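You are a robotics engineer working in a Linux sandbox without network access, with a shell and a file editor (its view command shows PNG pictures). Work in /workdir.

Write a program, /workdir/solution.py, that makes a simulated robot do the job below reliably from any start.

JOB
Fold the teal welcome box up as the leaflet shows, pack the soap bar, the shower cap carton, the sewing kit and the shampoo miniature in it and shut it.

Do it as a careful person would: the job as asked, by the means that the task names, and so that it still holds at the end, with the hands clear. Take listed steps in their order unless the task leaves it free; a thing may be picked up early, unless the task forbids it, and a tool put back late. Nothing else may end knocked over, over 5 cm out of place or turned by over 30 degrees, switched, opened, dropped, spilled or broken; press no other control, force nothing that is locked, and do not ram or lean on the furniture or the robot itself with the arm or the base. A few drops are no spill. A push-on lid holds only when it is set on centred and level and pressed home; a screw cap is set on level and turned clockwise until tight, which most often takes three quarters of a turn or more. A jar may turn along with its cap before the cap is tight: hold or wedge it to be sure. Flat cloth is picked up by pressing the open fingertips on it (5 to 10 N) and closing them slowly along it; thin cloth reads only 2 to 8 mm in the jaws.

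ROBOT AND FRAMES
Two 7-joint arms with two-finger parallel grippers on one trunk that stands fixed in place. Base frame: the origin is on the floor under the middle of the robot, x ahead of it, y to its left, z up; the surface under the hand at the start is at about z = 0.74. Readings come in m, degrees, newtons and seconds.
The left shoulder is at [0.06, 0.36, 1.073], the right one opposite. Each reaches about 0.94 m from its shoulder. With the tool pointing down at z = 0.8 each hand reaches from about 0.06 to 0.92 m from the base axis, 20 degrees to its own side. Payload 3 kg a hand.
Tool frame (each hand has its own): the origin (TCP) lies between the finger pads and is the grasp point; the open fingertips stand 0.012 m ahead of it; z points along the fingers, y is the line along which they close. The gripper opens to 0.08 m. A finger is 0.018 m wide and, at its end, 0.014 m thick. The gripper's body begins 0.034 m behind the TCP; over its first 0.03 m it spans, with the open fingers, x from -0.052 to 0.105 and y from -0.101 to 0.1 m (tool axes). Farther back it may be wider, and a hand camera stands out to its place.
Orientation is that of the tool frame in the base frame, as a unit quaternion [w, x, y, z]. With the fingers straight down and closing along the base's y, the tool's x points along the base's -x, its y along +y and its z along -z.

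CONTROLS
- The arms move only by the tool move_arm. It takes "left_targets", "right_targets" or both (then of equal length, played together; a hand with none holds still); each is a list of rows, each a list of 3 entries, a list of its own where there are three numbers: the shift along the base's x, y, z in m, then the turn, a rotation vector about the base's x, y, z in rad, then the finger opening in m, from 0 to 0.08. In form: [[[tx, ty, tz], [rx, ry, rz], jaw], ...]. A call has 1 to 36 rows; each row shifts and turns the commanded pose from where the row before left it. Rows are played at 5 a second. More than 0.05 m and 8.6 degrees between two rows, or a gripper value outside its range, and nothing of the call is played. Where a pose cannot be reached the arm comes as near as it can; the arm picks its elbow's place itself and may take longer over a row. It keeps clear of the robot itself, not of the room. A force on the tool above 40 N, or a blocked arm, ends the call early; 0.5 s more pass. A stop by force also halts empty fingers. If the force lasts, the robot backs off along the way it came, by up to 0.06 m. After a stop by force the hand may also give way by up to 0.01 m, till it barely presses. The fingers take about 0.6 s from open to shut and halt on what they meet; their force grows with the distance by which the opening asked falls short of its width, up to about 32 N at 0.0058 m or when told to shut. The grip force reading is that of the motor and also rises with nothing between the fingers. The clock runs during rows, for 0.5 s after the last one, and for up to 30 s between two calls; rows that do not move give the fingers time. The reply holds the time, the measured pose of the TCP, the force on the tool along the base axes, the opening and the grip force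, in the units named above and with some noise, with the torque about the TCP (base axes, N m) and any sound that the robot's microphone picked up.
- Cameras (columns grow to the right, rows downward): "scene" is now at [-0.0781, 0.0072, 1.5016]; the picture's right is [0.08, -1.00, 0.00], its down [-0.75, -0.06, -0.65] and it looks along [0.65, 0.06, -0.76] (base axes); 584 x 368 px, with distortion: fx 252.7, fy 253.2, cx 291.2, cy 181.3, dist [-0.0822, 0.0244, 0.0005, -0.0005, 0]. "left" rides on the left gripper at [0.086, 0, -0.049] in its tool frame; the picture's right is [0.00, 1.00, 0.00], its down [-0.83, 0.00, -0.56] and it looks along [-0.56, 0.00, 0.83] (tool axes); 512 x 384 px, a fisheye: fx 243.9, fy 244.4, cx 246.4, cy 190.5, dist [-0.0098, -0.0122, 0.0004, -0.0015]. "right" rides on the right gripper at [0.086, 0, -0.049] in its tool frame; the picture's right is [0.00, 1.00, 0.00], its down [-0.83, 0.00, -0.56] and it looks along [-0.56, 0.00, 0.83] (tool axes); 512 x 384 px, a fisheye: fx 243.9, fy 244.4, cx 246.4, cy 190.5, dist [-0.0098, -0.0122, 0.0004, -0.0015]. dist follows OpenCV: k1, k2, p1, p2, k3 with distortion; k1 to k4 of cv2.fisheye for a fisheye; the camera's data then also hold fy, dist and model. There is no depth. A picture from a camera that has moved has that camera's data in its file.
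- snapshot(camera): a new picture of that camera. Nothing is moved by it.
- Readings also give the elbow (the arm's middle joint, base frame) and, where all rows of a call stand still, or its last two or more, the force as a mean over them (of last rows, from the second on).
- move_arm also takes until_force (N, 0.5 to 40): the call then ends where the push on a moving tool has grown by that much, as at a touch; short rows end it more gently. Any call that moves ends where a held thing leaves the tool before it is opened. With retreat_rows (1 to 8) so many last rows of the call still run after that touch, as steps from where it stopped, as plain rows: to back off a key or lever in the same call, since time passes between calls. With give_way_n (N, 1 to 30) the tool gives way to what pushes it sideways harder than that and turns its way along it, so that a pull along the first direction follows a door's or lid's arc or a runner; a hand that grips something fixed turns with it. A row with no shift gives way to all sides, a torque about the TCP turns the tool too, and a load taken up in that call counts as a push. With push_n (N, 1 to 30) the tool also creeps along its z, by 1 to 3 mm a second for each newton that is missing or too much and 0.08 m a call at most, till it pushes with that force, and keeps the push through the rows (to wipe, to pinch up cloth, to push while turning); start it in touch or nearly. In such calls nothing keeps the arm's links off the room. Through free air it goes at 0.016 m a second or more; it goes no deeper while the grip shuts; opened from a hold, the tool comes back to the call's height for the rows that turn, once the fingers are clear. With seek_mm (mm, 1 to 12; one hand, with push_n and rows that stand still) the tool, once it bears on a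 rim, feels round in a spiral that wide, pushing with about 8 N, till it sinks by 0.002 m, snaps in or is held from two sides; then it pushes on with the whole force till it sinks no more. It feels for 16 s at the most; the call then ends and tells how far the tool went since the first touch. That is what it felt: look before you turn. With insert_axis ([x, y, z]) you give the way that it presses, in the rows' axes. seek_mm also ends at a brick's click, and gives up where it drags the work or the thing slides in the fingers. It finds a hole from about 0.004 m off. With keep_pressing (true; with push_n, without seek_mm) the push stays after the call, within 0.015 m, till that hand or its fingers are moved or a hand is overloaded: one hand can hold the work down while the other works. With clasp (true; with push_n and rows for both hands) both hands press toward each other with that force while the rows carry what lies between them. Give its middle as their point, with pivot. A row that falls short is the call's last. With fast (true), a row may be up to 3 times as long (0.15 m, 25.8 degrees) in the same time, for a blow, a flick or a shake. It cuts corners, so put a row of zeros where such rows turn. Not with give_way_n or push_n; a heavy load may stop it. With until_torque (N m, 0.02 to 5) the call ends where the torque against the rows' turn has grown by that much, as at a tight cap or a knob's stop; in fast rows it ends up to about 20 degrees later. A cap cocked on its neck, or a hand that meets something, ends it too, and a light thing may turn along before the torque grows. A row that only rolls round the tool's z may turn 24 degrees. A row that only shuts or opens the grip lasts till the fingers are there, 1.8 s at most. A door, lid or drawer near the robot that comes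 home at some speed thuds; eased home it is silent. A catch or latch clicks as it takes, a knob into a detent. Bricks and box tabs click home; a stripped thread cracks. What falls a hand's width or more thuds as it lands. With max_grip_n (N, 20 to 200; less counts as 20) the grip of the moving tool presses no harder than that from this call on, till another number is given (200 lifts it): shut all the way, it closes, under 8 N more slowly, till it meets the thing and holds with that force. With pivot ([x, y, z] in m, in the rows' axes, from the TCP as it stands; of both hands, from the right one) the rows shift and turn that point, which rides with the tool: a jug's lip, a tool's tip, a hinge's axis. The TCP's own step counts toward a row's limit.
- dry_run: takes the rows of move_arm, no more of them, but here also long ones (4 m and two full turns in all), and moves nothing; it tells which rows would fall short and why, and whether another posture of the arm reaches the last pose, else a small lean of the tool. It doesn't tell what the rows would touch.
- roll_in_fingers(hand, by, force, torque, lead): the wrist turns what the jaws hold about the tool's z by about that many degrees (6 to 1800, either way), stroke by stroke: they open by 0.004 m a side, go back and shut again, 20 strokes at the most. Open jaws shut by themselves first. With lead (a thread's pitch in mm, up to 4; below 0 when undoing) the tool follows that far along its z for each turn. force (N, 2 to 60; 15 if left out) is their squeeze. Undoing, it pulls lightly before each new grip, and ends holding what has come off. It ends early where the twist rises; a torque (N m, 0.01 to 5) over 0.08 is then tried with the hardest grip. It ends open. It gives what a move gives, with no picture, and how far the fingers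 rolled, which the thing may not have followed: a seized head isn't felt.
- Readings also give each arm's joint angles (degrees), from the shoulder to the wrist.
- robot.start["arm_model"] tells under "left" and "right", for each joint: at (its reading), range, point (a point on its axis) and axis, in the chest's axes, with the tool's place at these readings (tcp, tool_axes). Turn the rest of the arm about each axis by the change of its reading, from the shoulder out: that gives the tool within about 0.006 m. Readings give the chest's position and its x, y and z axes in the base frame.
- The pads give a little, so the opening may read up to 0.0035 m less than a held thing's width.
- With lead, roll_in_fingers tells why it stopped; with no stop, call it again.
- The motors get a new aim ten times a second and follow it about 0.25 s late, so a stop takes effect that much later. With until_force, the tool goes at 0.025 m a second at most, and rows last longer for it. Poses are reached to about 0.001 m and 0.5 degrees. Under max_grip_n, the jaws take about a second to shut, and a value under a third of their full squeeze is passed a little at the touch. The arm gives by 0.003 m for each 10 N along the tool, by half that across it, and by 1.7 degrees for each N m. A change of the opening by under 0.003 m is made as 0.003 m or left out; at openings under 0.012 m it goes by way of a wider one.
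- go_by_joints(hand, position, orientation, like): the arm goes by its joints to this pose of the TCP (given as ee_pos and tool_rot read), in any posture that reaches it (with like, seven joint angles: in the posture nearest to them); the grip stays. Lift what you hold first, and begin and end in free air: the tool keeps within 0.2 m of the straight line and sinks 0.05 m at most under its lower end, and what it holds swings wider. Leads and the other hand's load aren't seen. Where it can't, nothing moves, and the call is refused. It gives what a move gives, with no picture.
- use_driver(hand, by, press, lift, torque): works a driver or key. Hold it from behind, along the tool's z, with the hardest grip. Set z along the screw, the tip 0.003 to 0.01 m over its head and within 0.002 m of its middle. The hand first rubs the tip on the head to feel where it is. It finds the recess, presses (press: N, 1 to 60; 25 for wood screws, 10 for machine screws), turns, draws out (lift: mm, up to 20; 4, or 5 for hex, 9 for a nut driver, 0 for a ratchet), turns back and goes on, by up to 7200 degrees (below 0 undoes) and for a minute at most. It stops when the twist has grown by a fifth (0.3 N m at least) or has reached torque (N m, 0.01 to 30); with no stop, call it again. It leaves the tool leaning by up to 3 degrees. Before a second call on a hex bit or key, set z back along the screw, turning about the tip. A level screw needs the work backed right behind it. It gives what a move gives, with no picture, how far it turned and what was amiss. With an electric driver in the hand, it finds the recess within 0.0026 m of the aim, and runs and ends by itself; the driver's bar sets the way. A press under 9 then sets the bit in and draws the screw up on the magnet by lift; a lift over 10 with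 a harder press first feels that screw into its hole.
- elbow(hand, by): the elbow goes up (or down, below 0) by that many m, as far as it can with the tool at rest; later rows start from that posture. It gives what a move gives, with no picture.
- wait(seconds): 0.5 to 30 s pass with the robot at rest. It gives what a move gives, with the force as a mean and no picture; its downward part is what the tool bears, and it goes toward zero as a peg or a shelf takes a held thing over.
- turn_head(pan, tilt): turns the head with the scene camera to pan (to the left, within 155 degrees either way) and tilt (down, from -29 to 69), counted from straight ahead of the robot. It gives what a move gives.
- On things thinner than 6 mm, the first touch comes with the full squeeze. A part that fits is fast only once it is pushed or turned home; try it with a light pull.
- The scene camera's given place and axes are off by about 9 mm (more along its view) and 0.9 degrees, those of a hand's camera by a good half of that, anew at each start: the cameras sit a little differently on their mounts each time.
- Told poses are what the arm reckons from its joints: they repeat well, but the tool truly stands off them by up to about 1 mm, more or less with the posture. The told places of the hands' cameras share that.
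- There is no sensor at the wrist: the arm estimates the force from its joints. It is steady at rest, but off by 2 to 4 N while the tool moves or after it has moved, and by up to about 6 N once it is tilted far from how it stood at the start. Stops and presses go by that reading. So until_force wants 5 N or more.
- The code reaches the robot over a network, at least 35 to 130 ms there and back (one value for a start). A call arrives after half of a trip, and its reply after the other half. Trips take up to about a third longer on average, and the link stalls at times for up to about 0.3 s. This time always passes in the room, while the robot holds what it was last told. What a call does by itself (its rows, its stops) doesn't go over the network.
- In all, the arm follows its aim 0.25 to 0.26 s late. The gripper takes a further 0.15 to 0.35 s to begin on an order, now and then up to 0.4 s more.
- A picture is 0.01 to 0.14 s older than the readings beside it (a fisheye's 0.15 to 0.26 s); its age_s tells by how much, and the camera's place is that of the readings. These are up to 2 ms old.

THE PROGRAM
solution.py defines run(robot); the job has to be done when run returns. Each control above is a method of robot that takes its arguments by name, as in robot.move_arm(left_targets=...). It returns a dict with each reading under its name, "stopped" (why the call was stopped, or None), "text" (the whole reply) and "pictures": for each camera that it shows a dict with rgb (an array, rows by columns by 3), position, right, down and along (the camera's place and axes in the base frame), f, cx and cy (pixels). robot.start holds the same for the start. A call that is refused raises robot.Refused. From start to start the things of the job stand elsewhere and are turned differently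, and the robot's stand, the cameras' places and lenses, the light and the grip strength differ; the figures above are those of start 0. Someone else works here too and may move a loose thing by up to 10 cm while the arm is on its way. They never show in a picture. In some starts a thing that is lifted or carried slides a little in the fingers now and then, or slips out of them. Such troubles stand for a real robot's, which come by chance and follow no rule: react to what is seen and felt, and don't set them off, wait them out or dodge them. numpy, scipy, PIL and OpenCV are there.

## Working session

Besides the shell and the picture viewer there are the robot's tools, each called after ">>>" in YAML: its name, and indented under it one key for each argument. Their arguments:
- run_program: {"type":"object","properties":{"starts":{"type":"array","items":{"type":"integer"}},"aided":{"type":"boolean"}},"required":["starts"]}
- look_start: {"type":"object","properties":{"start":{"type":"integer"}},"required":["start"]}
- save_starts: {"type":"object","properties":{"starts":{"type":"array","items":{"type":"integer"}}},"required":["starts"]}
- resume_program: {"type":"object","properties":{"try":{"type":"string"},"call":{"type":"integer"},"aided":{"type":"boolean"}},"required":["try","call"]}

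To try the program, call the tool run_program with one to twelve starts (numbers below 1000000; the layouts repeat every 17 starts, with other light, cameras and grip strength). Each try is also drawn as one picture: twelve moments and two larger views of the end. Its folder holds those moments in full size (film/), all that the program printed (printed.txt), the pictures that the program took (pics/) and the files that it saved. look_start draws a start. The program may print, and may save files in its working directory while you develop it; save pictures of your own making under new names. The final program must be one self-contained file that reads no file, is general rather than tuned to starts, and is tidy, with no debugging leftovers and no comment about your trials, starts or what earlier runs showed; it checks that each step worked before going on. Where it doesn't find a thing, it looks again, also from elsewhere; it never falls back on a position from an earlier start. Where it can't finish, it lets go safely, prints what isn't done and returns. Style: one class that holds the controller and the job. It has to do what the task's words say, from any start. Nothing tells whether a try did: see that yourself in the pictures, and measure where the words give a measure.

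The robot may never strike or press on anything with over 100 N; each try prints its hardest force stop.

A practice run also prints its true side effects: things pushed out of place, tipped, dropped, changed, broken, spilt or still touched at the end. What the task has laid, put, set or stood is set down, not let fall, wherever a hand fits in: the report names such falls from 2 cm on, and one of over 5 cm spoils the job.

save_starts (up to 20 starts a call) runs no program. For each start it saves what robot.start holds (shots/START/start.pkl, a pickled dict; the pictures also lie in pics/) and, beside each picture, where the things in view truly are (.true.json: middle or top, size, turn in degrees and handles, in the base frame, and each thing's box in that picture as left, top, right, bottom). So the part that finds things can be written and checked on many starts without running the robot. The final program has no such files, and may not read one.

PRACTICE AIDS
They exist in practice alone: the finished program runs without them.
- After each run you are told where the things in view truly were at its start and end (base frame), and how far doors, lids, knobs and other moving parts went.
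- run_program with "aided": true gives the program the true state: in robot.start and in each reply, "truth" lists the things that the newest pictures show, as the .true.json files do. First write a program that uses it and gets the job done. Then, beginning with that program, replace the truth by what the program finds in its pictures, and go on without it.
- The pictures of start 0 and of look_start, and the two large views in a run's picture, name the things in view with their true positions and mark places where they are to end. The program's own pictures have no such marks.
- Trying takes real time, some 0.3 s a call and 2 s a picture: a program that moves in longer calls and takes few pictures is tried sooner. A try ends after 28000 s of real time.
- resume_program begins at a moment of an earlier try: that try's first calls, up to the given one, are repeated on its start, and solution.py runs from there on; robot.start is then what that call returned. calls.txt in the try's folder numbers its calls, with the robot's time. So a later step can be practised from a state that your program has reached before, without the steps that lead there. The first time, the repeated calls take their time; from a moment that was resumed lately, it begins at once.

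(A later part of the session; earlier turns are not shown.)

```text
The lid flap: the edge slipped off the pad.
Trouble while trying to shut the lid: the lid does not stay shut.
Trouble while trying to shut the lid: the lid does not stay shut.
The box is folded, packed and shut.

start 173: the program ran to its end; ended at 1522 s after 876 calls; force stops 0; side effects: none; picture: runs/092_start173/film.png
truly, at the start (base frame, m): teal welcome box middle [0.417, -0.181, 0.741], turned 89.0 degrees; soap bar middle [0.442, 0.247, 0.752], turned 32.0 degrees; teal welcome box inside top [0.416, -0.181, 0.743], turned 89.0 degrees; shower cap carton middle [0.525, 0.292, 0.752], turned 23.0 degrees; sewing kit middle [0.483, 0.173, 0.752], turned 25.0 degrees; shampoo miniature middle [0.564, 0.217, 0.752], turned 34.0 degrees; box leaflet middle [0.847, -0.099, 0.873], turned -100.0 degrees; amenity tray middle [0.504, 0.232, 0.745], turned 28.0 degrees; teal welcome box inner wall middle [0.544, -0.184, 0.741], turned to 0.0 degrees (shut 90.0, open 0.0); teal welcome box wall top middle [0.521, -0.183, 0.741], turned to 0.0 degrees (shut 90.0, open 0.0); teal welcome box front wall middle [0.497, -0.183, 0.741], turned to 0.0 degrees (shut 90.0, open 0.0); teal welcome box right front ear middle [0.501, -0.066, 0.741], turned to 0.0 degrees (shut 90.0, open 0.0); teal welcome box left front ear middle [0.497, -0.3, 0.741], turned to 0.0 degrees (shut 90.0, open 0.0); teal welcome box right side middle [0.42, -0.064, 0.741], turned to -0.0 degrees (shut 90.0, open 0.0); teal welcome box left side middle [0.415, -0.298, 0.741], turned to -0.0 degrees (shut 90.0, open 0.0); teal welcome box back wall middle [0.338, -0.18, 0.741], turned to 0.0 degrees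 (shut 90.0, open 0.0)
truly, at the end (base frame, m): teal welcome box middle [0.5, -0.172, 0.741], turned -160.0 degrees; teal welcome box inside top [0.501, -0.174, 0.743], turned -160.0 degrees; teal welcome box back wall middle [0.521, -0.228, 0.762], turned to 86.9 degrees (shut 90.0, open 0.0); amenity tray middle [0.504, 0.232, 0.745], turned 28.0 degrees; teal welcome box right side middle [0.41, -0.205, 0.762], turned to 90.7 degrees (shut 90.0, open 0.0); teal welcome box lid middle [0.503, -0.179, 0.782], turned to 93.1 degrees (shut 90.0, open 0.0); plant bay light switch middle [0.81, -0.655, 1.084], turned to 18.0 degrees (shut 0.0, open 18.0); teal welcome box wall top middle [0.481, -0.119, 0.783], turned to 88.2 degrees (shut 90.0, open 0.0); teal welcome box lid flap middle [0.483, -0.127, 0.766], turned to 84.6 degrees (shut 90.0, open 0.0); teal welcome box left lid wing middle [0.587, -0.145, 0.768], turned to 94.8 degrees (shut 90.0, open 0.0); teal welcome box inner wall middle [0.482, -0.122, 0.763], turned to 92.4 degrees (shut 90.0, open 0.0)
truly, parts that move: teal welcome box inner wall turns from 90 (shut) to 0 (open) degrees: 0 at the start, -1.1 to 109.9 on the way, 92.4 at the end; teal welcome box wall top turns from 90 (shut) to 0 (open) degrees: 0 at the start, -0.2 to 98.6 on the way, 88.2 at the end; teal welcome box front wall turns from 90 (shut) to 0 (open) degrees: 0 at the start, 0 to 90.7 on the way, 89.4 at the end; teal welcome box right front ear turns from 90 (shut) to 0 (open) degrees: 0 at the start, -55.9 to 146.1 on the way, 89.5 at the end; teal welcome box left front ear turns from 90 (shut) to 0 (open) degrees: 0 at the start, -51.7 to 145.7 on the way, 89.5 at the end; teal welcome box right side turns from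 90 (shut) to 0 (open) degrees: -0 at the start, -0 to 153.6 on the way, 90.7 at the end; teal welcome box left side turns from 90 (shut) to 0 (open) degrees: -0 at the start, -0 to 152.3 on the way, 91 at the end; teal welcome box back wall turns from 90 (shut) to 0 (open) degrees: 0 at the start, -0.4 to 90.6 on the way, 86.9 at the end
The lid flap: the edge slipped off the pad.
The shampoo miniature: it is not where it was.
The box is folded, packed and shut.

start 174: the program ran to its end; ended at 1664 s after 897 calls; force stops 0; side effects: none; picture: runs/092_start174/film.png
truly, at the start (base frame, m): teal welcome box middle [0.496, -0.241, 0.741], turned -175.0 degrees; soap bar middle [0.632, 0.102, 0.752], turned 163.0 degrees; teal welcome box inside top [0.496, -0.242, 0.743], turned -175.0 degrees; shower cap carton middle [0.544, 0.136, 0.752], turned 154.0 degrees; sewing kit middle [0.662, 0.181, 0.752], turned 156.0 degrees; shampoo miniature middle [0.576, 0.214, 0.752], turned 165.0 degrees; teal welcome box left front ear middle [0.604, -0.149, 0.741], turned to -0.0 degrees (shut 90.0, open 0.0); teal welcome box left side middle [0.612, -0.23, 0.741], turned to 0.0 degrees (shut 90.0, open 0.0); teal welcome box left back ear middle [0.619, -0.309, 0.741], turned to 0.0 degrees (shut 90.0, open 0.0); teal welcome box front wall middle [0.488, -0.161, 0.741], turned to -0.0 degrees (shut 90.0, open 0.0); amenity tray middle [0.604, 0.158, 0.745], turned 159.0 degrees; teal welcome box wall top middle [0.486, -0.137, 0.741], turned to 0.0 degrees (shut 90.0, open 0.0); teal welcome box inner wall middle [0.484, -0.114, 0.741], turned to 0.0 degrees (shut 90.0, open 0.0); teal welcome box back wall middle [0.503, -0.32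, 0.741], turned to -0.0 degrees (shut 90.0, open 0.0); teal welcome box left lid wing middle [0.617, -0.387, 0.741], turned to 0.0 degrees (shut 90.0, open 0.0); box leaflet middle [0.91, -0.265, 0.873], turned -88.0 degrees
truly, at the end (base frame, m): teal welcome box middle [0.539, -0.189, 0.741], turned -159.0 degrees; teal welcome box inside top [0.54, -0.191, 0.743], turned -159.0 degrees; teal welcome box back wall middle [0.56, -0.246, 0.762], turned to 86.9 degrees (shut 90.0, open 0.0); teal welcome box right side middle [0.449, -0.223, 0.762], turned to 90.4 degrees (shut 90.0, open 0.0); teal welcome box lid middle [0.542, -0.196, 0.782], turned to 93.1 degrees (shut 90.0, open 0.0); teal welcome box wall top middle [0.519, -0.137, 0.783], turned to 88.7 degrees (shut 90.0, open 0.0); teal welcome box lid flap middle [0.522, -0.144, 0.766], turned to 84.6 degrees (shut 90.0, open 0.0); teal welcome box inner wall middle [0.521, -0.14, 0.763], turned to 91.9 degrees (shut 90.0, open 0.0); teal welcome box front wall middle [0.518, -0.134, 0.762], turned to 89.3 degrees (shut 90.0, open 0.0); teal welcome box left lid wing middle [0.626, -0.162, 0.768], turned to 94.8 degrees (shut 90.0, open 0.0)
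truly, parts that move: teal welcome box left front ear turns from 90 (shut) to 0 (open) degrees: -0 at the start, -58.2 to 145.8 on the way, 89.5 at the end; teal welcome box left side turns from 90 (shut) to 0 (open) degrees: 0 at the start, 0 to 154.2 on the way, 90.1 at the end; teal welcome box left back ear turns from 90 (shut) to 0 (open) degrees: 0 at the start, -58.2 to 141.7 on the way, 89.3 at the end; teal welcome box front wall turns from 90 (shut) to 0 (open) degrees: -0 at the start, -0 to 90.7 on the way, 89.3 at the end; teal welcome box wall top turns from 90 (shut) to 0 (open) degrees: 0 at the start, -0.2 to 98.8 on the way, 88.7 at the end; teal welcome box inner wall turns from 90 (shut) to 0 (open) degrees: 0 at the start, -1.3 to 108.8 on the way, 91.9 at the end; teal welcome box back wall turns from 90 (shut) to 0 (open) degrees: -0 at the start, -0.1 to 90.6 on the way, 86.9 at the end; teal welcome box left lid wing turns from 90 (shut) to 0 (open) degrees: 0 at the start, 0 to 160.8 on the way, 94.8 at the end
The left lid wing: the edge slipped off the pad.
The right lid wing: the edge slipped off the pad.
The lid flap: the edge slipped off the pad.
The box is folded, packed and shut.

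start 175: the program ran to its end; ended at 1558 s after 852 calls; force stops 0; side effects: none; picture: runs/092_start175/film.png
truly, at the start (base frame, m): teal welcome box middle [0.605, -0.351, 0.741], turned -9.0 degrees; soap bar middle [0.594, 0.169, 0.752], turned -49.0 degrees; teal welcome box inside top [0.605, -0.35, 0.743], turned -9.0 degrees; shower cap carton middle [0.651, 0.094, 0.752], turned -58.0 degrees; sewing kit middle [0.527, 0.118, 0.752], turned -56.0 degrees; shampoo miniature middle [0.582, 0.044, 0.752], turned -47.0 degrees; amenity tray middle [0.589, 0.106, 0.745], turned -53.0 degrees; teal welcome box left side middle [0.489, -0.332, 0.741], turned to 0.0 degrees (shut 90.0, open 0.0); teal welcome box front wall middle [0.592, -0.43, 0.741], turned to -0.0 degrees (shut 90.0, open 0.0); teal welcome box back wall middle [0.618, -0.272, 0.741], turned to -0.0 degrees (shut 90.0, open 0.0); teal welcome box left front ear middle [0.476, -0.413, 0.741], turned to -0.0 degrees (shut 90.0, open 0.0); teal welcome box wall top middle [0.588, -0.453, 0.741], turned to 0.0 degrees (shut 90.0, open 0.0); teal welcome box left back ear middle [0.503, -0.254, 0.741], turned to 0.0 degrees (shut 90.0, open 0.0); teal welcome box inner wall middle [0.584, -0.477, 0.741], turned to 0.0 degrees (shut 90.0, open 0.0); teal welcome box right side middle [0.721, -0.37, 0.741], turned to 0.0 degrees (shut 90.0, open 0.0); teal welcome box lid middle [0.63, -0.199, 0.741], turned to -0.0 degrees (shut 90.0, open 0.0)
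truly, at the end (base frame, m): teal welcome box middle [0.535, -0.196, 0.741], turned -161.0 degrees; teal welcome box inside top [0.536, -0.198, 0.743], turned -161.0 degrees; teal welcome box back wall middle [0.554, -0.253, 0.762], turned to 86.9 degrees (shut 90.0, open 0.0); teal welcome box right side middle [0.444, -0.227, 0.762], turned to 90.2 degrees (shut 90.0, open 0.0); teal welcome box lid middle [0.537, -0.203, 0.782], turned to 93.1 degrees (shut 90.0, open 0.0); teal welcome box wall top middle [0.517, -0.143, 0.783], turned to 88.6 degrees (shut 90.0, open 0.0); teal welcome box lid flap middle [0.52, -0.151, 0.766], turned to 84.6 degrees (shut 90.0, open 0.0); teal welcome box inner wall middle [0.518, -0.146, 0.763], turned to 92.0 degrees (shut 90.0, open 0.0); teal welcome box front wall middle [0.516, -0.14, 0.762], turned to 89.3 degrees (shut 90.0, open 0.0); teal welcome box left lid wing middle [0.622, -0.172, 0.768], turned to 96.8 degrees (shut 90.0, open 0.0); teal welcome box left side middle [0.626, -0.165, 0.762], turned to 90.0 degrees (shut 90.0, open 0.0)
truly, parts that move: teal welcome box left side turns from 90 (shut) to 0 (open) degrees: 0 at the start, 0 to 153.5 on the way, 90 at the end; teal welcome box front wall turns from 90 (shut) to 0 (open) degrees: -0 at the start, -0.1 to 91 on the way, 89.3 at the end; teal welcome box back wall turns from 90 (shut) to 0 (open) degrees: -0 at the start, -0.3 to 90.6 on the way, 86.9 at the end; teal welcome box left front ear turns from 90 (shut) to 0 (open) degrees: -0 at the start, -55.9 to 145.2 on the way, 89.5 at the end; teal welcome box wall top turns from 90 (shut) to 0 (open) degrees: 0 at the start, -0.2 to 98.2 on the way, 88.6 at the end; teal welcome box left back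 ear turns from 90 (shut) to 0 (open) degrees: 0 at the start, -55.8 to 142.5 on the way, 89.3 at the end; teal welcome box inner wall turns from 90 (shut) to 0 (open) degrees: 0 at the start, -0.1 to 109.8 on the way, 92 at the end; teal welcome box right side turns from 90 (shut) to 0 (open) degrees: 0 at the start, 0 to 153.1 on the way, 90.2 at the end
The box is folded, packed and shut.

start 176: the program ran to its end; ended at 1624 s after 882 calls; force stops 1, the hardest at 40 N; side effects: none; picture: runs/092_start176/film.png
truly, at the start (base frame, m): teal welcome box middle [0.572, -0.337, 0.741], turned -147.0 degrees; soap bar middle [0.609, 0.032, 0.752], turned -156.0 degrees; teal welcome box inside top [0.573, -0.338, 0.743], turned -147.0 degrees; shower cap carton middle [0.521, -0.001, 0.752], turned -165.0 degrees; sewing kit middle [0.58, 0.111, 0.752], turned -163.0 degrees; shampoo miniature middle [0.493, 0.08, 0.752], turned -154.0 degrees; teal welcome box back wall middle [0.615, -0.404, 0.741], turned to -0.0 degrees (shut 90.0, open 0.0); teal welcome box front wall middle [0.529, -0.27, 0.741], turned to -0.0 degrees (shut 90.0, open 0.0); teal welcome box left side middle [0.671, -0.274, 0.741], turned to 0.0 degrees (shut 90.0, open 0.0); teal welcome box right side middle [0.473, -0.4, 0.741], turned to 0.0 degrees (shut 90.0, open 0.0); teal welcome box wall top middle [0.516, -0.25, 0.741], turned to 0.0 degrees (shut 90.0, open 0.0); teal welcome box left back ear middle [0.713, -0.341, 0.741], turned to 0.0 degrees (shut 90.0, open 0.0); teal welcome box right back ear middle [0.516, -0.466, 0.741], turned to 0.0 degrees (shut 90.0, open 0.0); teal welcome box lid middle [0.655, -0.467, 0.741], turned to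 -0.0 degrees (shut 90.0, open 0.0); teal welcome box inner wall middle [0.503, -0.23, 0.741], turned to 0.0 degrees (shut 90.0, open 0.0); teal welcome box left front ear middle [0.627, -0.205, 0.741], turned to -0.0 degrees (shut 90.0, open 0.0)
truly, at the end (base frame, m): teal welcome box middle [0.525, -0.214, 0.741], turned -161.0 degrees; teal welcome box inside top [0.525, -0.216, 0.743], turned -161.0 degrees; teal welcome box back wall middle [0.544, -0.272, 0.762], turned to 86.9 degrees (shut 90.0, open 0.0); teal welcome box right side middle [0.433, -0.245, 0.762], turned to 90.8 degrees (shut 90.0, open 0.0); teal welcome box lid middle [0.527, -0.221, 0.782], turned to 93.1 degrees (shut 90.0, open 0.0); teal welcome box wall top middle [0.507, -0.161, 0.783], turned to 89.9 degrees (shut 90.0, open 0.0); teal welcome box lid flap middle [0.509, -0.169, 0.766], turned to 84.5 degrees (shut 90.0, open 0.0); teal welcome box inner wall middle [0.508, -0.164, 0.762], turned to 90.7 degrees (shut 90.0, open 0.0); teal welcome box left lid wing middle [0.612, -0.19, 0.768], turned to 95.6 degrees (shut 90.0, open 0.0); teal welcome box front wall middle [0.506, -0.158, 0.762], turned to 89.3 degrees (shut 90.0, open 0.0); teal welcome box left side middle [0.616, -0.184, 0.762], turned to 90.3 degrees (shut 90.0, open 0.0)
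truly, parts that move: teal welcome box back wall turns from 90 (shut) to 0 (open) degrees: -0 at the start, -0.1 to 90.6 on the way, 86.9 at the end; teal welcome box front wall turns from 90 (shut) to 0 (open) degrees: -0 at the start, -1 to 90.8 on the way, 89.3 at the end; teal welcome box left side turns from 90 (shut) to 0 (open) degrees: 0 at the start, 0 to 152.5 on the way, 90.3 at the end; teal welcome box right side turns from 90 (shut) to 0 (open) degrees: 0 at the start, 0 to 160.4 on the way, 90.8 at the end; teal welcome box wall top turns from 90 (shut) to 0 (open) degrees: 0 at the start, -0.2 to 98.7 on the way, 89.9 at the end; teal welcome box left back ear turns from 90 (shut) to 0 (open) degrees: 0 at the start, -52.3 to 142.9 on the way, 89.3 at the end; teal welcome box right back ear turns from 90 (shut) to 0 (open) degrees: 0 at the start, -78 to 144.6 on the way, 89.3 at the end; teal welcome box lid turns from 90 (shut) to 0 (open) degrees: -0 at the start, -0 to 93.2 on the way, 93.1 at the end
The right side: the right hand was stopped.
The lid flap: the edge slipped off the pad.
The box is folded, packed and shut.

start 177: the program ran to its end; ended at 1542 s after 874 calls; force stops 2, the hardest at 40 N; side effects: none; picture: runs/092_start177/film.png
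truly, at the start (base frame, m): teal welcome box middle [0.565, -0.285, 0.741], turned -159.0 degrees; soap bar middle [0.578, 0.155, 0.752], turned -54.0 degrees; teal welcome box inside top [0.565, -0.287, 0.743], turned -159.0 degrees; shower cap carton middle [0.628, 0.076, 0.752], turned -63.0 degrees; sewing kit middle [0.507, 0.111, 0.752], turned -61.0 degrees; shampoo miniature middle [0.555, 0.032, 0.752], turned -52.0 degrees; teal welcome box front wall middle [0.536, -0.211, 0.741], turned to -0.0 degrees (shut 90.0, open 0.0); teal welcome box wall top middle [0.527, -0.189, 0.741], turned to 0.0 degrees (shut 90.0, open 0.0); teal welcome box left side middle [0.674, -0.243, 0.741], turned to 0.0 degrees (shut 90.0, open 0.0); teal welcome box back wall middle [0.594, -0.359, 0.741], turned to -0.0 degrees (shut 90.0, open 0.0); teal welcome box left front ear middle [0.644, -0.167, 0.741], turned to -0.0 degrees (shut 90.0, open 0.0); teal welcome box inner wall middle [0.519, -0.167, 0.741], turned to 0.0 degrees (shut 90.0, open 0.0); teal welcome box left back ear middle [0.702, -0.316, 0.741], turned to 0.0 degrees (shut 90.0, open 0.0); teal welcome box right side middle [0.456, -0.328, 0.741], turned to 0.0 degrees (shut 90.0, open 0.0); amenity tray middle [0.566, 0.093, 0.745], turned -58.0 degrees; teal welcome box right front ear middle [0.426, -0.252, 0.741], turned to -0.0 degrees (shut 90.0, open 0.0)
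truly, at the end (base frame, m): teal welcome box middle [0.547, -0.2, 0.741], turned -160.0 degrees; teal welcome box inside top [0.548, -0.201, 0.743], turned -160.0 degrees; teal welcome box right lid wing middle [0.464, -0.234, 0.768], turned to 96.3 degrees (shut 90.0, open 0.0); teal welcome box right side middle [0.456, -0.232, 0.762], turned to 90.4 degrees (shut 90.0, open 0.0); teal welcome box back wall middle [0.567, -0.256, 0.762], turned to 86.9 degrees (shut 90.0, open 0.0); teal welcome box lid middle [0.55, -0.206, 0.782], turned to 93.1 degrees (shut 90.0, open 0.0); teal welcome box wall top middle [0.528, -0.147, 0.783], turned to 88.5 degrees (shut 90.0, open 0.0); teal welcome box lid flap middle [0.531, -0.154, 0.766], turned to 84.6 degrees (shut 90.0, open 0.0); teal welcome box inner wall middle [0.529, -0.15, 0.763], turned to 92.1 degrees (shut 90.0, open 0.0); teal welcome box front wall middle [0.527, -0.144, 0.762], turned to 89.4 degrees (shut 90.0, open 0.0); teal welcome box left lid wing middle [0.634, -0.174, 0.768], turned to 94.8 degrees (shut 90.0, open 0.0); teal welcome box left side middle [0.638, -0.167, 0.762], turned to 90.2 degrees (shut 90.0, open 0.0)
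truly, parts that move: teal welcome box front wall turns from 90 (shut) to 0 (open) degrees: -0 at the start, -0 to 91.1 on the way, 89.4 at the end; teal welcome box wall top turns from 90 (shut) to 0 (open) degrees: 0 at the start, -0.2 to 98.2 on the way, 88.5 at the end; teal welcome box left side turns from 90 (shut) to 0 (open) degrees: 0 at the start, 0 to 150.3 on the way, 90.2 at the end; teal welcome box back wall turns from 90 (shut) to 0 (open) degrees: -0 at the start, -0.1 to 90.6 on the way, 86.9 at the end; teal welcome box left front ear turns from 90 (shut) to 0 (open) degrees: -0 at the start, -44.5 to 145.5 on the way, 89.5 at the end; teal welcome box inner wall turns from 90 (shut) to 0 (open) degrees: 0 at the start, 0 to 109.4 on the way, 92.1 at the end; teal welcome box left back ear turns from 90 (shut) to 0 (open) degrees: 0 at the start, -44.4 to 144.1 on the way, 89.3 at the end; teal welcome box right side turns from 90 (shut) to 0 (open) degrees: 0 at the start, 0 to 159.7 on the way, 90.4 at the end
The right side: the edge slipped off the pad.
The right side: the right hand was stopped.
The right side: the right hand was stopped.
The lid flap: the edge slipped off the pad.
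The box is folded, packed and shut.

start 178: the program ran to its end; ended at 1468 s after 836 calls; force stops 0; side effects: none; picture: runs/092_start178/film.png
truly, at the start (base frame, m): teal welcome box middle [0.625, -0.157, 0.741], turned 165.0 degrees; soap bar middle [0.695, 0.19, 0.752], turned -141.0 degrees; teal welcome box inside top [0.624, -0.159, 0.743], turned 165.0 degrees; shower cap carton middle [0.618, 0.135, 0.752], turned -150.0 degrees; sewing kit middle [0.646, 0.258, 0.752], turned -148.0 degrees; shampoo miniature middle [0.57, 0.206, 0.752], turned -139.0 degrees; amenity tray middle [0.632, 0.198, 0.745], turned -145.0 degrees; teal welcome box back wall middle [0.604, -0.235, 0.741], turned to -0.0 degrees (shut 90.0, open 0.0); teal welcome box lid middle [0.585, -0.307, 0.741], turned to -0.0 degrees (shut 90.0, open 0.0); teal welcome box left back ear middle [0.717, -0.264, 0.741], turned to 0.0 degrees (shut 90.0, open 0.0); teal welcome box left lid wing middle [0.688, -0.336, 0.741], turned to 0.0 degrees (shut 90.0, open 0.0); teal welcome box left side middle [0.738, -0.187, 0.741], turned to 0.0 degrees (shut 90.0, open 0.0); teal welcome box lid flap middle [0.567, -0.374, 0.741], turned to -0.0 degrees (shut 90.0, open 0.0); teal welcome box right back ear middle [0.491, -0.204, 0.741], turned to 0.0 degrees (shut 90.0, open 0.0); teal welcome box right lid wing middle [0.481, -0.282, 0.741], turned to 0.0 degrees (shut 90.0, open 0.0); teal welcome box front wall middle [0.645, -0.08, 0.741], turned to -0.0 degrees (shut 90.0, open 0.0)
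truly, at the end (base frame, m): teal welcome box middle [0.528, -0.179, 0.741], turned -161.0 degrees; teal welcome box inside top [0.529, -0.181, 0.743], turned -161.0 degrees; teal welcome box back wall middle [0.548, -0.236, 0.762], turned to 86.9 degrees (shut 90.0, open 0.0); teal welcome box right lid wing middle [0.444, -0.213, 0.768], turned to 95.1 degrees (shut 90.0, open 0.0); teal welcome box right side middle [0.437, -0.211, 0.762], turned to 90.2 degrees (shut 90.0, open 0.0); teal welcome box lid middle [0.531, -0.186, 0.782], turned to 93.1 degrees (shut 90.0, open 0.0); amenity tray middle [0.632, 0.198, 0.745], turned -145.0 degrees; teal welcome box wall top middle [0.51, -0.126, 0.783], turned to 88.6 degrees (shut 90.0, open 0.0); teal welcome box lid flap middle [0.513, -0.134, 0.766], turned to 84.6 degrees (shut 90.0, open 0.0); teal welcome box inner wall middle [0.511, -0.129, 0.763], turned to 92.0 degrees (shut 90.0, open 0.0); teal welcome box left lid wing middle [0.615, -0.154, 0.768], turned to 96.3 degrees (shut 90.0, open 0.0); teal welcome box front wall middle [0.509, -0.123, 0.762], turned to 89.3 degrees (shut 90.0, open 0.0)
truly, parts that move: teal welcome box back wall turns from 90 (shut) to 0 (open) degrees: -0 at the start, -0.3 to 90.6 on the way, 86.9 at the end; teal welcome box lid turns from 90 (shut) to 0 (open) degrees: -0 at the start, -0 to 93.2 on the way, 93.1 at the end; teal welcome box left back ear turns from 90 (shut) to 0 (open) degrees: 0 at the start, -45.2 to 144.7 on the way, 89.3 at the end; teal welcome box left lid wing turns from 90 (shut) to 0 (open) degrees: 0 at the start, 0 to 163.2 on the way, 96.3 at the end; teal welcome box left side turns from 90 (shut) to 0 (open) degrees: 0 at the start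, 0 to 150.6 on the way, 90.3 at the end; teal welcome box lid flap turns from 90 (shut) to 0 (open) degrees: -0 at the start, -0 to 101.9 on the way, 84.6 at the end; teal welcome box right back ear turns from 90 (shut) to 0 (open) degrees: 0 at the start, -62.3 to 142.1 on the way, 89.3 at the end; teal welcome box right lid wing turns from 90 (shut) to 0 (open) degrees: 0 at the start, 0 to 161.4 on the way, 95.1 at the end
The right side: the edge slipped off the pad.
The left side: the edge slipped off the pad.
The lid flap: the edge slipped off the pad.
The box is folded, packed and shut.

start 179: the program ran to its end; ended at 1579 s after 890 calls; force stops 2, the hardest at 40 N; side effects: none; picture: runs/092_start179/film.png
truly, at the start (base frame, m): teal welcome box middle [0.556, -0.142, 0.741], turned -161.0 degrees; soap bar middle [0.689, 0.364, 0.752], turned -16.0 degrees; teal welcome box inside top [0.556, -0.143, 0.743], turned -161.0 degrees; shower cap carton middle [0.778, 0.333, 0.752], turned -25.0 degrees; sewing kit middle [0.662, 0.285, 0.752], turned -23.0 degrees; shampoo miniature middle [0.748, 0.254, 0.752], turned -14.0 degrees; teal welcome box left back ear middle [0.692, -0.178, 0.741], turned to 0.0 degrees (shut 90.0, open 0.0); teal welcome box back wall middle [0.582, -0.217, 0.741], turned to -0.0 degrees (shut 90.0, open 0.0); teal welcome box left side middle [0.666, -0.103, 0.741], turned to 0.0 degrees (shut 90.0, open 0.0); teal welcome box left lid wing middle [0.708, -0.255, 0.741], turned to 0.0 degrees (shut 90.0, open 0.0); teal welcome box lid middle [0.606, -0.287, 0.741], turned to -0.0 degrees (shut 90.0, open 0.0); teal welcome box left front ear middle [0.64, -0.026, 0.741], turned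 to -0.0 degrees (shut 90.0, open 0.0); teal welcome box lid flap middle [0.629, -0.354, 0.741], turned to -0.0 degrees (shut 90.0, open 0.0); teal welcome box front wall middle [0.53, -0.066, 0.741], turned to -0.0 degrees (shut 90.0, open 0.0); amenity tray middle [0.719, 0.309, 0.745], turned -20.0 degrees; teal welcome box wall top middle [0.522, -0.044, 0.741], turned to 0.0 degrees (shut 90.0, open 0.0)
truly, at the end (base frame, m): teal welcome box middle [0.536, -0.174, 0.741], turned -160.0 degrees; teal welcome box inside top [0.536, -0.176, 0.743], turned -160.0 degrees; teal welcome box back wall middle [0.556, -0.231, 0.762], turned to 86.9 degrees (shut 90.0, open 0.0); teal welcome box right side middle [0.445, -0.207, 0.762], turned to 90.6 degrees (shut 90.0, open 0.0); teal welcome box lid middle [0.538, -0.181, 0.782], turned to 93.1 degrees (shut 90.0, open 0.0); amenity tray middle [0.719, 0.309, 0.745], turned -20.0 degrees; teal welcome box wall top middle [0.517, -0.122, 0.783], turned to 89.0 degrees (shut 90.0, open 0.0); teal welcome box lid flap middle [0.519, -0.129, 0.766], turned to 84.5 degrees (shut 90.0, open 0.0); teal welcome box inner wall middle [0.518, -0.125, 0.763], turned to 91.7 degrees (shut 90.0, open 0.0)
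truly, parts that move: teal welcome box left back ear turns from 90 (shut) to 0 (open) degrees: 0 at the start, -58.9 to 142.9 on the way, 89.3 at the end; teal welcome box back wall turns from 90 (shut) to 0 (open) degrees: -0 at the start, -0.1 to 90.6 on the way, 86.9 at the end; teal welcome box left side turns from 90 (shut) to 0 (open) degrees: 0 at the start, 0 to 154.4 on the way, 90.2 at the end; teal welcome box left lid wing turns from 90 (shut) to 0 (open) degrees: 0 at the start, 0 to 162.8 on the way, 96.1 at the end; teal welcome box lid turns from 90 (shut) to 0 (open) degrees: -0 at the start, -0 to 93.2 on the way, 93.1 at the end; teal welcome box left front ear turns from 90 (shut) to 0 (open) degrees: -0 at the start, -59 to 147.5 on the way, 89.5 at the end; teal welcome box lid flap turns from 90 (shut) to 0 (open) degrees: -0 at the start, -0 to 100.6 on the way, 84.5 at the end; teal welcome box front wall turns from 90 (shut) to 0 (open) degrees: -0 at the start, -0.2 to 91.1 on the way, 89.3 at the end
The left side: the edge slipped off the pad.
The right side: the right hand was stopped.
The right side: the right hand was stopped.
The right lid wing: the edge slipped off the pad.
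The lid flap: the edge slipped off the pad.
The box is folded, packed and shut.

start 180: the program ran to its end; ended at 1494 s after 809 calls; force stops 1, the hardest at 40 N; side effects: none; picture: runs/092_start180/film.png
truly, at the start (base frame, m): teal welcome box middle [0.627, -0.144, 0.741], turned -86.0 degrees; soap bar middle [0.773, 0.148, 0.752], turned -116.0 degrees; teal welcome box inside top [0.628, -0.144, 0.743], turned -86.0 degrees; shower cap carton middle [0.727, 0.066, 0.752], turned -125.0 degrees; sewing kit middle [0.7, 0.189, 0.752], turned -123.0 degrees; shampoo miniature middle [0.654, 0.109, 0.752], turned -114.0 degrees; teal welcome box front wall middle [0.547, -0.15, 0.741], turned to -0.0 degrees (shut 90.0, open 0.0); teal welcome box wall top middle [0.523, -0.152, 0.741], turned to 0.0 degrees (shut 90.0, open 0.0); teal welcome box right front ear middle [0.554, -0.267, 0.741], turned to -0.0 degrees (shut 90.0, open 0.0); teal welcome box right side middle [0.636, -0.261, 0.741], turned to 0.0 degrees (shut 90.0, open 0.0); teal welcome box inner wall middle [0.5, -0.154, 0.741], turned to 0.0 degrees (shut 90.0, open 0.0); teal welcome box back wall middle [0.706, -0.138, 0.741], turned to -0.0 degrees (shut 90.0, open 0.0); teal welcome box right back ear middle [0.714, -0.255, 0.741], turned to 0.0 degrees (shut 90.0, open 0.0); teal welcome box left front ear middle [0.537, -0.034, 0.741], turned to -0.0 degrees (shut 90.0, open 0.0); teal welcome box left side middle [0.618, -0.028, 0.741], turned to 0.0 degrees (shut 90.0, open 0.0); teal welcome box left back ear middle [0.697, -0.022, 0.741], turned to 0.0 degrees (shut 90.0, open 0.0)
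truly, at the end (base frame, m): teal welcome box middle [0.532, -0.185, 0.741], turned -160.0 degrees; teal welcome box inside top [0.533, -0.187, 0.743], turned -160.0 degrees; teal welcome box back wall middle [0.552, -0.242, 0.762], turned to 86.9 degrees (shut 90.0, open 0.0); teal welcome box right side middle [0.441, -0.218, 0.762], turned to 90.6 degrees (shut 90.0, open 0.0); teal welcome box lid middle [0.534, -0.192, 0.782], turned to 93.1 degrees (shut 90.0, open 0.0); teal welcome box wall top middle [0.513, -0.133, 0.783], turned to 88.5 degrees (shut 90.0, open 0.0); teal welcome box lid flap middle [0.516, -0.14, 0.766], turned to 84.6 degrees (shut 90.0, open 0.0); teal welcome box inner wall middle [0.514, -0.136, 0.763], turned to 92.2 degrees (shut 90.0, open 0.0); teal welcome box front wall middle [0.512, -0.13, 0.762], turned to 89.3 degrees (shut 90.0, open 0.0); teal welcome box left lid wing middle [0.619, -0.159, 0.768], turned to 95.3 degrees (shut 90.0, open 0.0)
truly, parts that move: teal welcome box front wall turns from 90 (shut) to 0 (open) degrees: -0 at the start, -0 to 91.1 on the way, 89.3 at the end; teal welcome box wall top turns from 90 (shut) to 0 (open) degrees: 0 at the start, -0.2 to 98.4 on the way, 88.5 at the end; teal welcome box right front ear turns from 90 (shut) to 0 (open) degrees: -0 at the start, -61.7 to 147.4 on the way, 89.5 at the end; teal welcome box right side turns from 90 (shut) to 0 (open) degrees: 0 at the start, 0 to 155.2 on the way, 90.6 at the end; teal welcome box inner wall turns from 90 (shut) to 0 (open) degrees: 0 at the start, 0 to 109.6 on the way, 92.2 at the end; teal welcome box back wall turns from 90 (shut) to 0 (open) degrees: -0 at the start, -0.5 to 90.6 on the way, 86.9 at the end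; teal welcome box right back ear turns from 90 (shut) to 0 (open) degrees: 0 at the start, -61.6 to 143.9 on the way, 89.3 at the end; teal welcome box left front ear turns from 90 (shut) to 0 (open) degrees: -0 at the start, -56.9 to 145.1 on the way, 89.5 at the end
The right lid wing: the right hand was stopped.
The box is folded, packed and shut.

start 181: the program ran to its end; ended at 1542 s after 862 calls; force stops 0; side effects: none; picture: runs/092_start181/film.png
truly, at the start (base frame, m): teal welcome box middle [0.532, -0.109, 0.741], turned -110.0 degrees; soap bar middle [0.65, 0.173, 0.752], turned -166.0 degrees; teal welcome box inside top [0.534, -0.11, 0.743], turned -110.0 degrees; shower cap carton middle [0.557, 0.155, 0.752], turned -175.0 degrees; sewing kit middle [0.634, 0.255, 0.752], turned -173.0 degrees; shampoo miniature middle [0.543, 0.239, 0.752], turned -164.0 degrees; amenity tray middle [0.596, 0.206, 0.745], turned -170.0 degrees; teal welcome box back wall middle [0.607, -0.137, 0.741], turned to -0.0 degrees (shut 90.0, open 0.0); teal welcome box lid middle [0.677, -0.162, 0.741], turned to -0.0 degrees (shut 90.0, open 0.0); teal welcome box right back ear middle [0.567, -0.246, 0.741], turned to 0.0 degrees (shut 90.0, open 0.0); teal welcome box right lid wing middle [0.643, -0.263, 0.741], turned to 0.0 degrees (shut 90.0, open 0.0); teal welcome box lid flap middle [0.743, -0.186, 0.741], turned to -0.0 degrees (shut 90.0, open 0.0); teal welcome box left lid wing middle [0.716, -0.062, 0.741], turned to 0.0 degrees (shut 90.0, open 0.0); teal welcome box left back ear middle [0.646, -0.026, 0.741], turned to 0.0 degrees (shut 90.0, open 0.0); teal welcome box right side middle [0.492, -0.22, 0.741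], turned to 0.0 degrees (shut 90.0, open 0.0); teal welcome box left side middle [0.572, 0.001, 0.741], turned to 0.0 degrees (shut 90.0, open 0.0)
truly, at the end (base frame, m): teal welcome box middle [0.54, -0.188, 0.741], turned -160.0 degrees; teal welcome box inside top [0.54, -0.19, 0.743], turned -160.0 degrees; teal welcome box back wall middle [0.561, -0.245, 0.762], turned to 86.9 degrees (shut 90.0, open 0.0); teal welcome box right side middle [0.449, -0.222, 0.762], turned to 90.4 degrees (shut 90.0, open 0.0); teal welcome box lid middle [0.542, -0.195, 0.782], turned to 93.1 degrees (shut 90.0, open 0.0); amenity tray middle [0.596, 0.206, 0.745], turned -170.0 degrees; teal welcome box wall top middle [0.52, -0.136, 0.783], turned to 88.7 degrees (shut 90.0, open 0.0); teal welcome box lid flap middle [0.523, -0.143, 0.766], turned to 84.6 degrees (shut 90.0, open 0.0); teal welcome box inner wall middle [0.521, -0.139, 0.763], turned to 91.9 degrees (shut 90.0, open 0.0); teal welcome box front wall middle [0.519, -0.133, 0.762], turned to 89.3 degrees (shut 90.0, open 0.0); teal welcome box left lid wing middle [0.626, -0.161, 0.768], turned to 97.1 degrees (shut 90.0, open 0.0)
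truly, parts that move: teal welcome box back wall turns from 90 (shut) to 0 (open) degrees: -0 at the start, -0.4 to 90.6 on the way, 86.9 at the end; teal welcome box lid turns from 90 (shut) to 0 (open) degrees: -0 at the start, -0 to 93.2 on the way, 93.1 at the end; teal welcome box right back ear turns from 90 (shut) to 0 (open) degrees: 0 at the start, -68.2 to 142.5 on the way, 89.3 at the end; teal welcome box right lid wing turns from 90 (shut) to 0 (open) degrees: 0 at the start, 0 to 162.8 on the way, 95.9 at the end; teal welcome box lid flap turns from 90 (shut) to 0 (open) degrees: -0 at the start, -0 to 96.8 on the way, 84.6 at the end; teal welcome box left lid wing turns from 90 (shut) to 0 (open) degrees: 0 at the start, 0 to 164.4 on the way, 97.1 at the end; teal welcome box left back ear turns from 90 (shut) to 0 (open) degrees: 0 at the start, -49.9 to 145.8 on the way, 89.4 at the end; teal welcome box right side turns from 90 (shut) to 0 (open) degrees: 0 at the start, 0 to 157.3 on the way, 90.4 at the end
The box is folded, packed and shut.
```

```bash
cd /workdir && cmp final.py solution.py && wc -l solution.py && ls runs | tail -15 && ls runs/092_start172 && ls runs/092_start172/pics | wc -l && cat runs/092_start172/printed.txt
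```

```text
1257 solution.py
091_start157
091_start158
091_start166
092_start170
092_start171
092_start172
092_start173
092_start174
092_start175
092_start176
092_start177
092_start178
092_start179
092_start180
092_start181
calls.txt
film
film.png
pics
printed.txt
solution.py
212
The right side: the edge slipped off the pad.
The right side: the right hand was stopped.
The right side: the right hand was stopped.
The front wall: the edge slipped off the pad.
The right lid wing: the edge slipped off the pad.
The lid flap: the edge slipped off the pad.
Trouble while trying to shut the lid: the lid does not stay shut.
Trouble while trying to shut the lid: the lid does not stay shut.
The box is folded, packed and shut.
```

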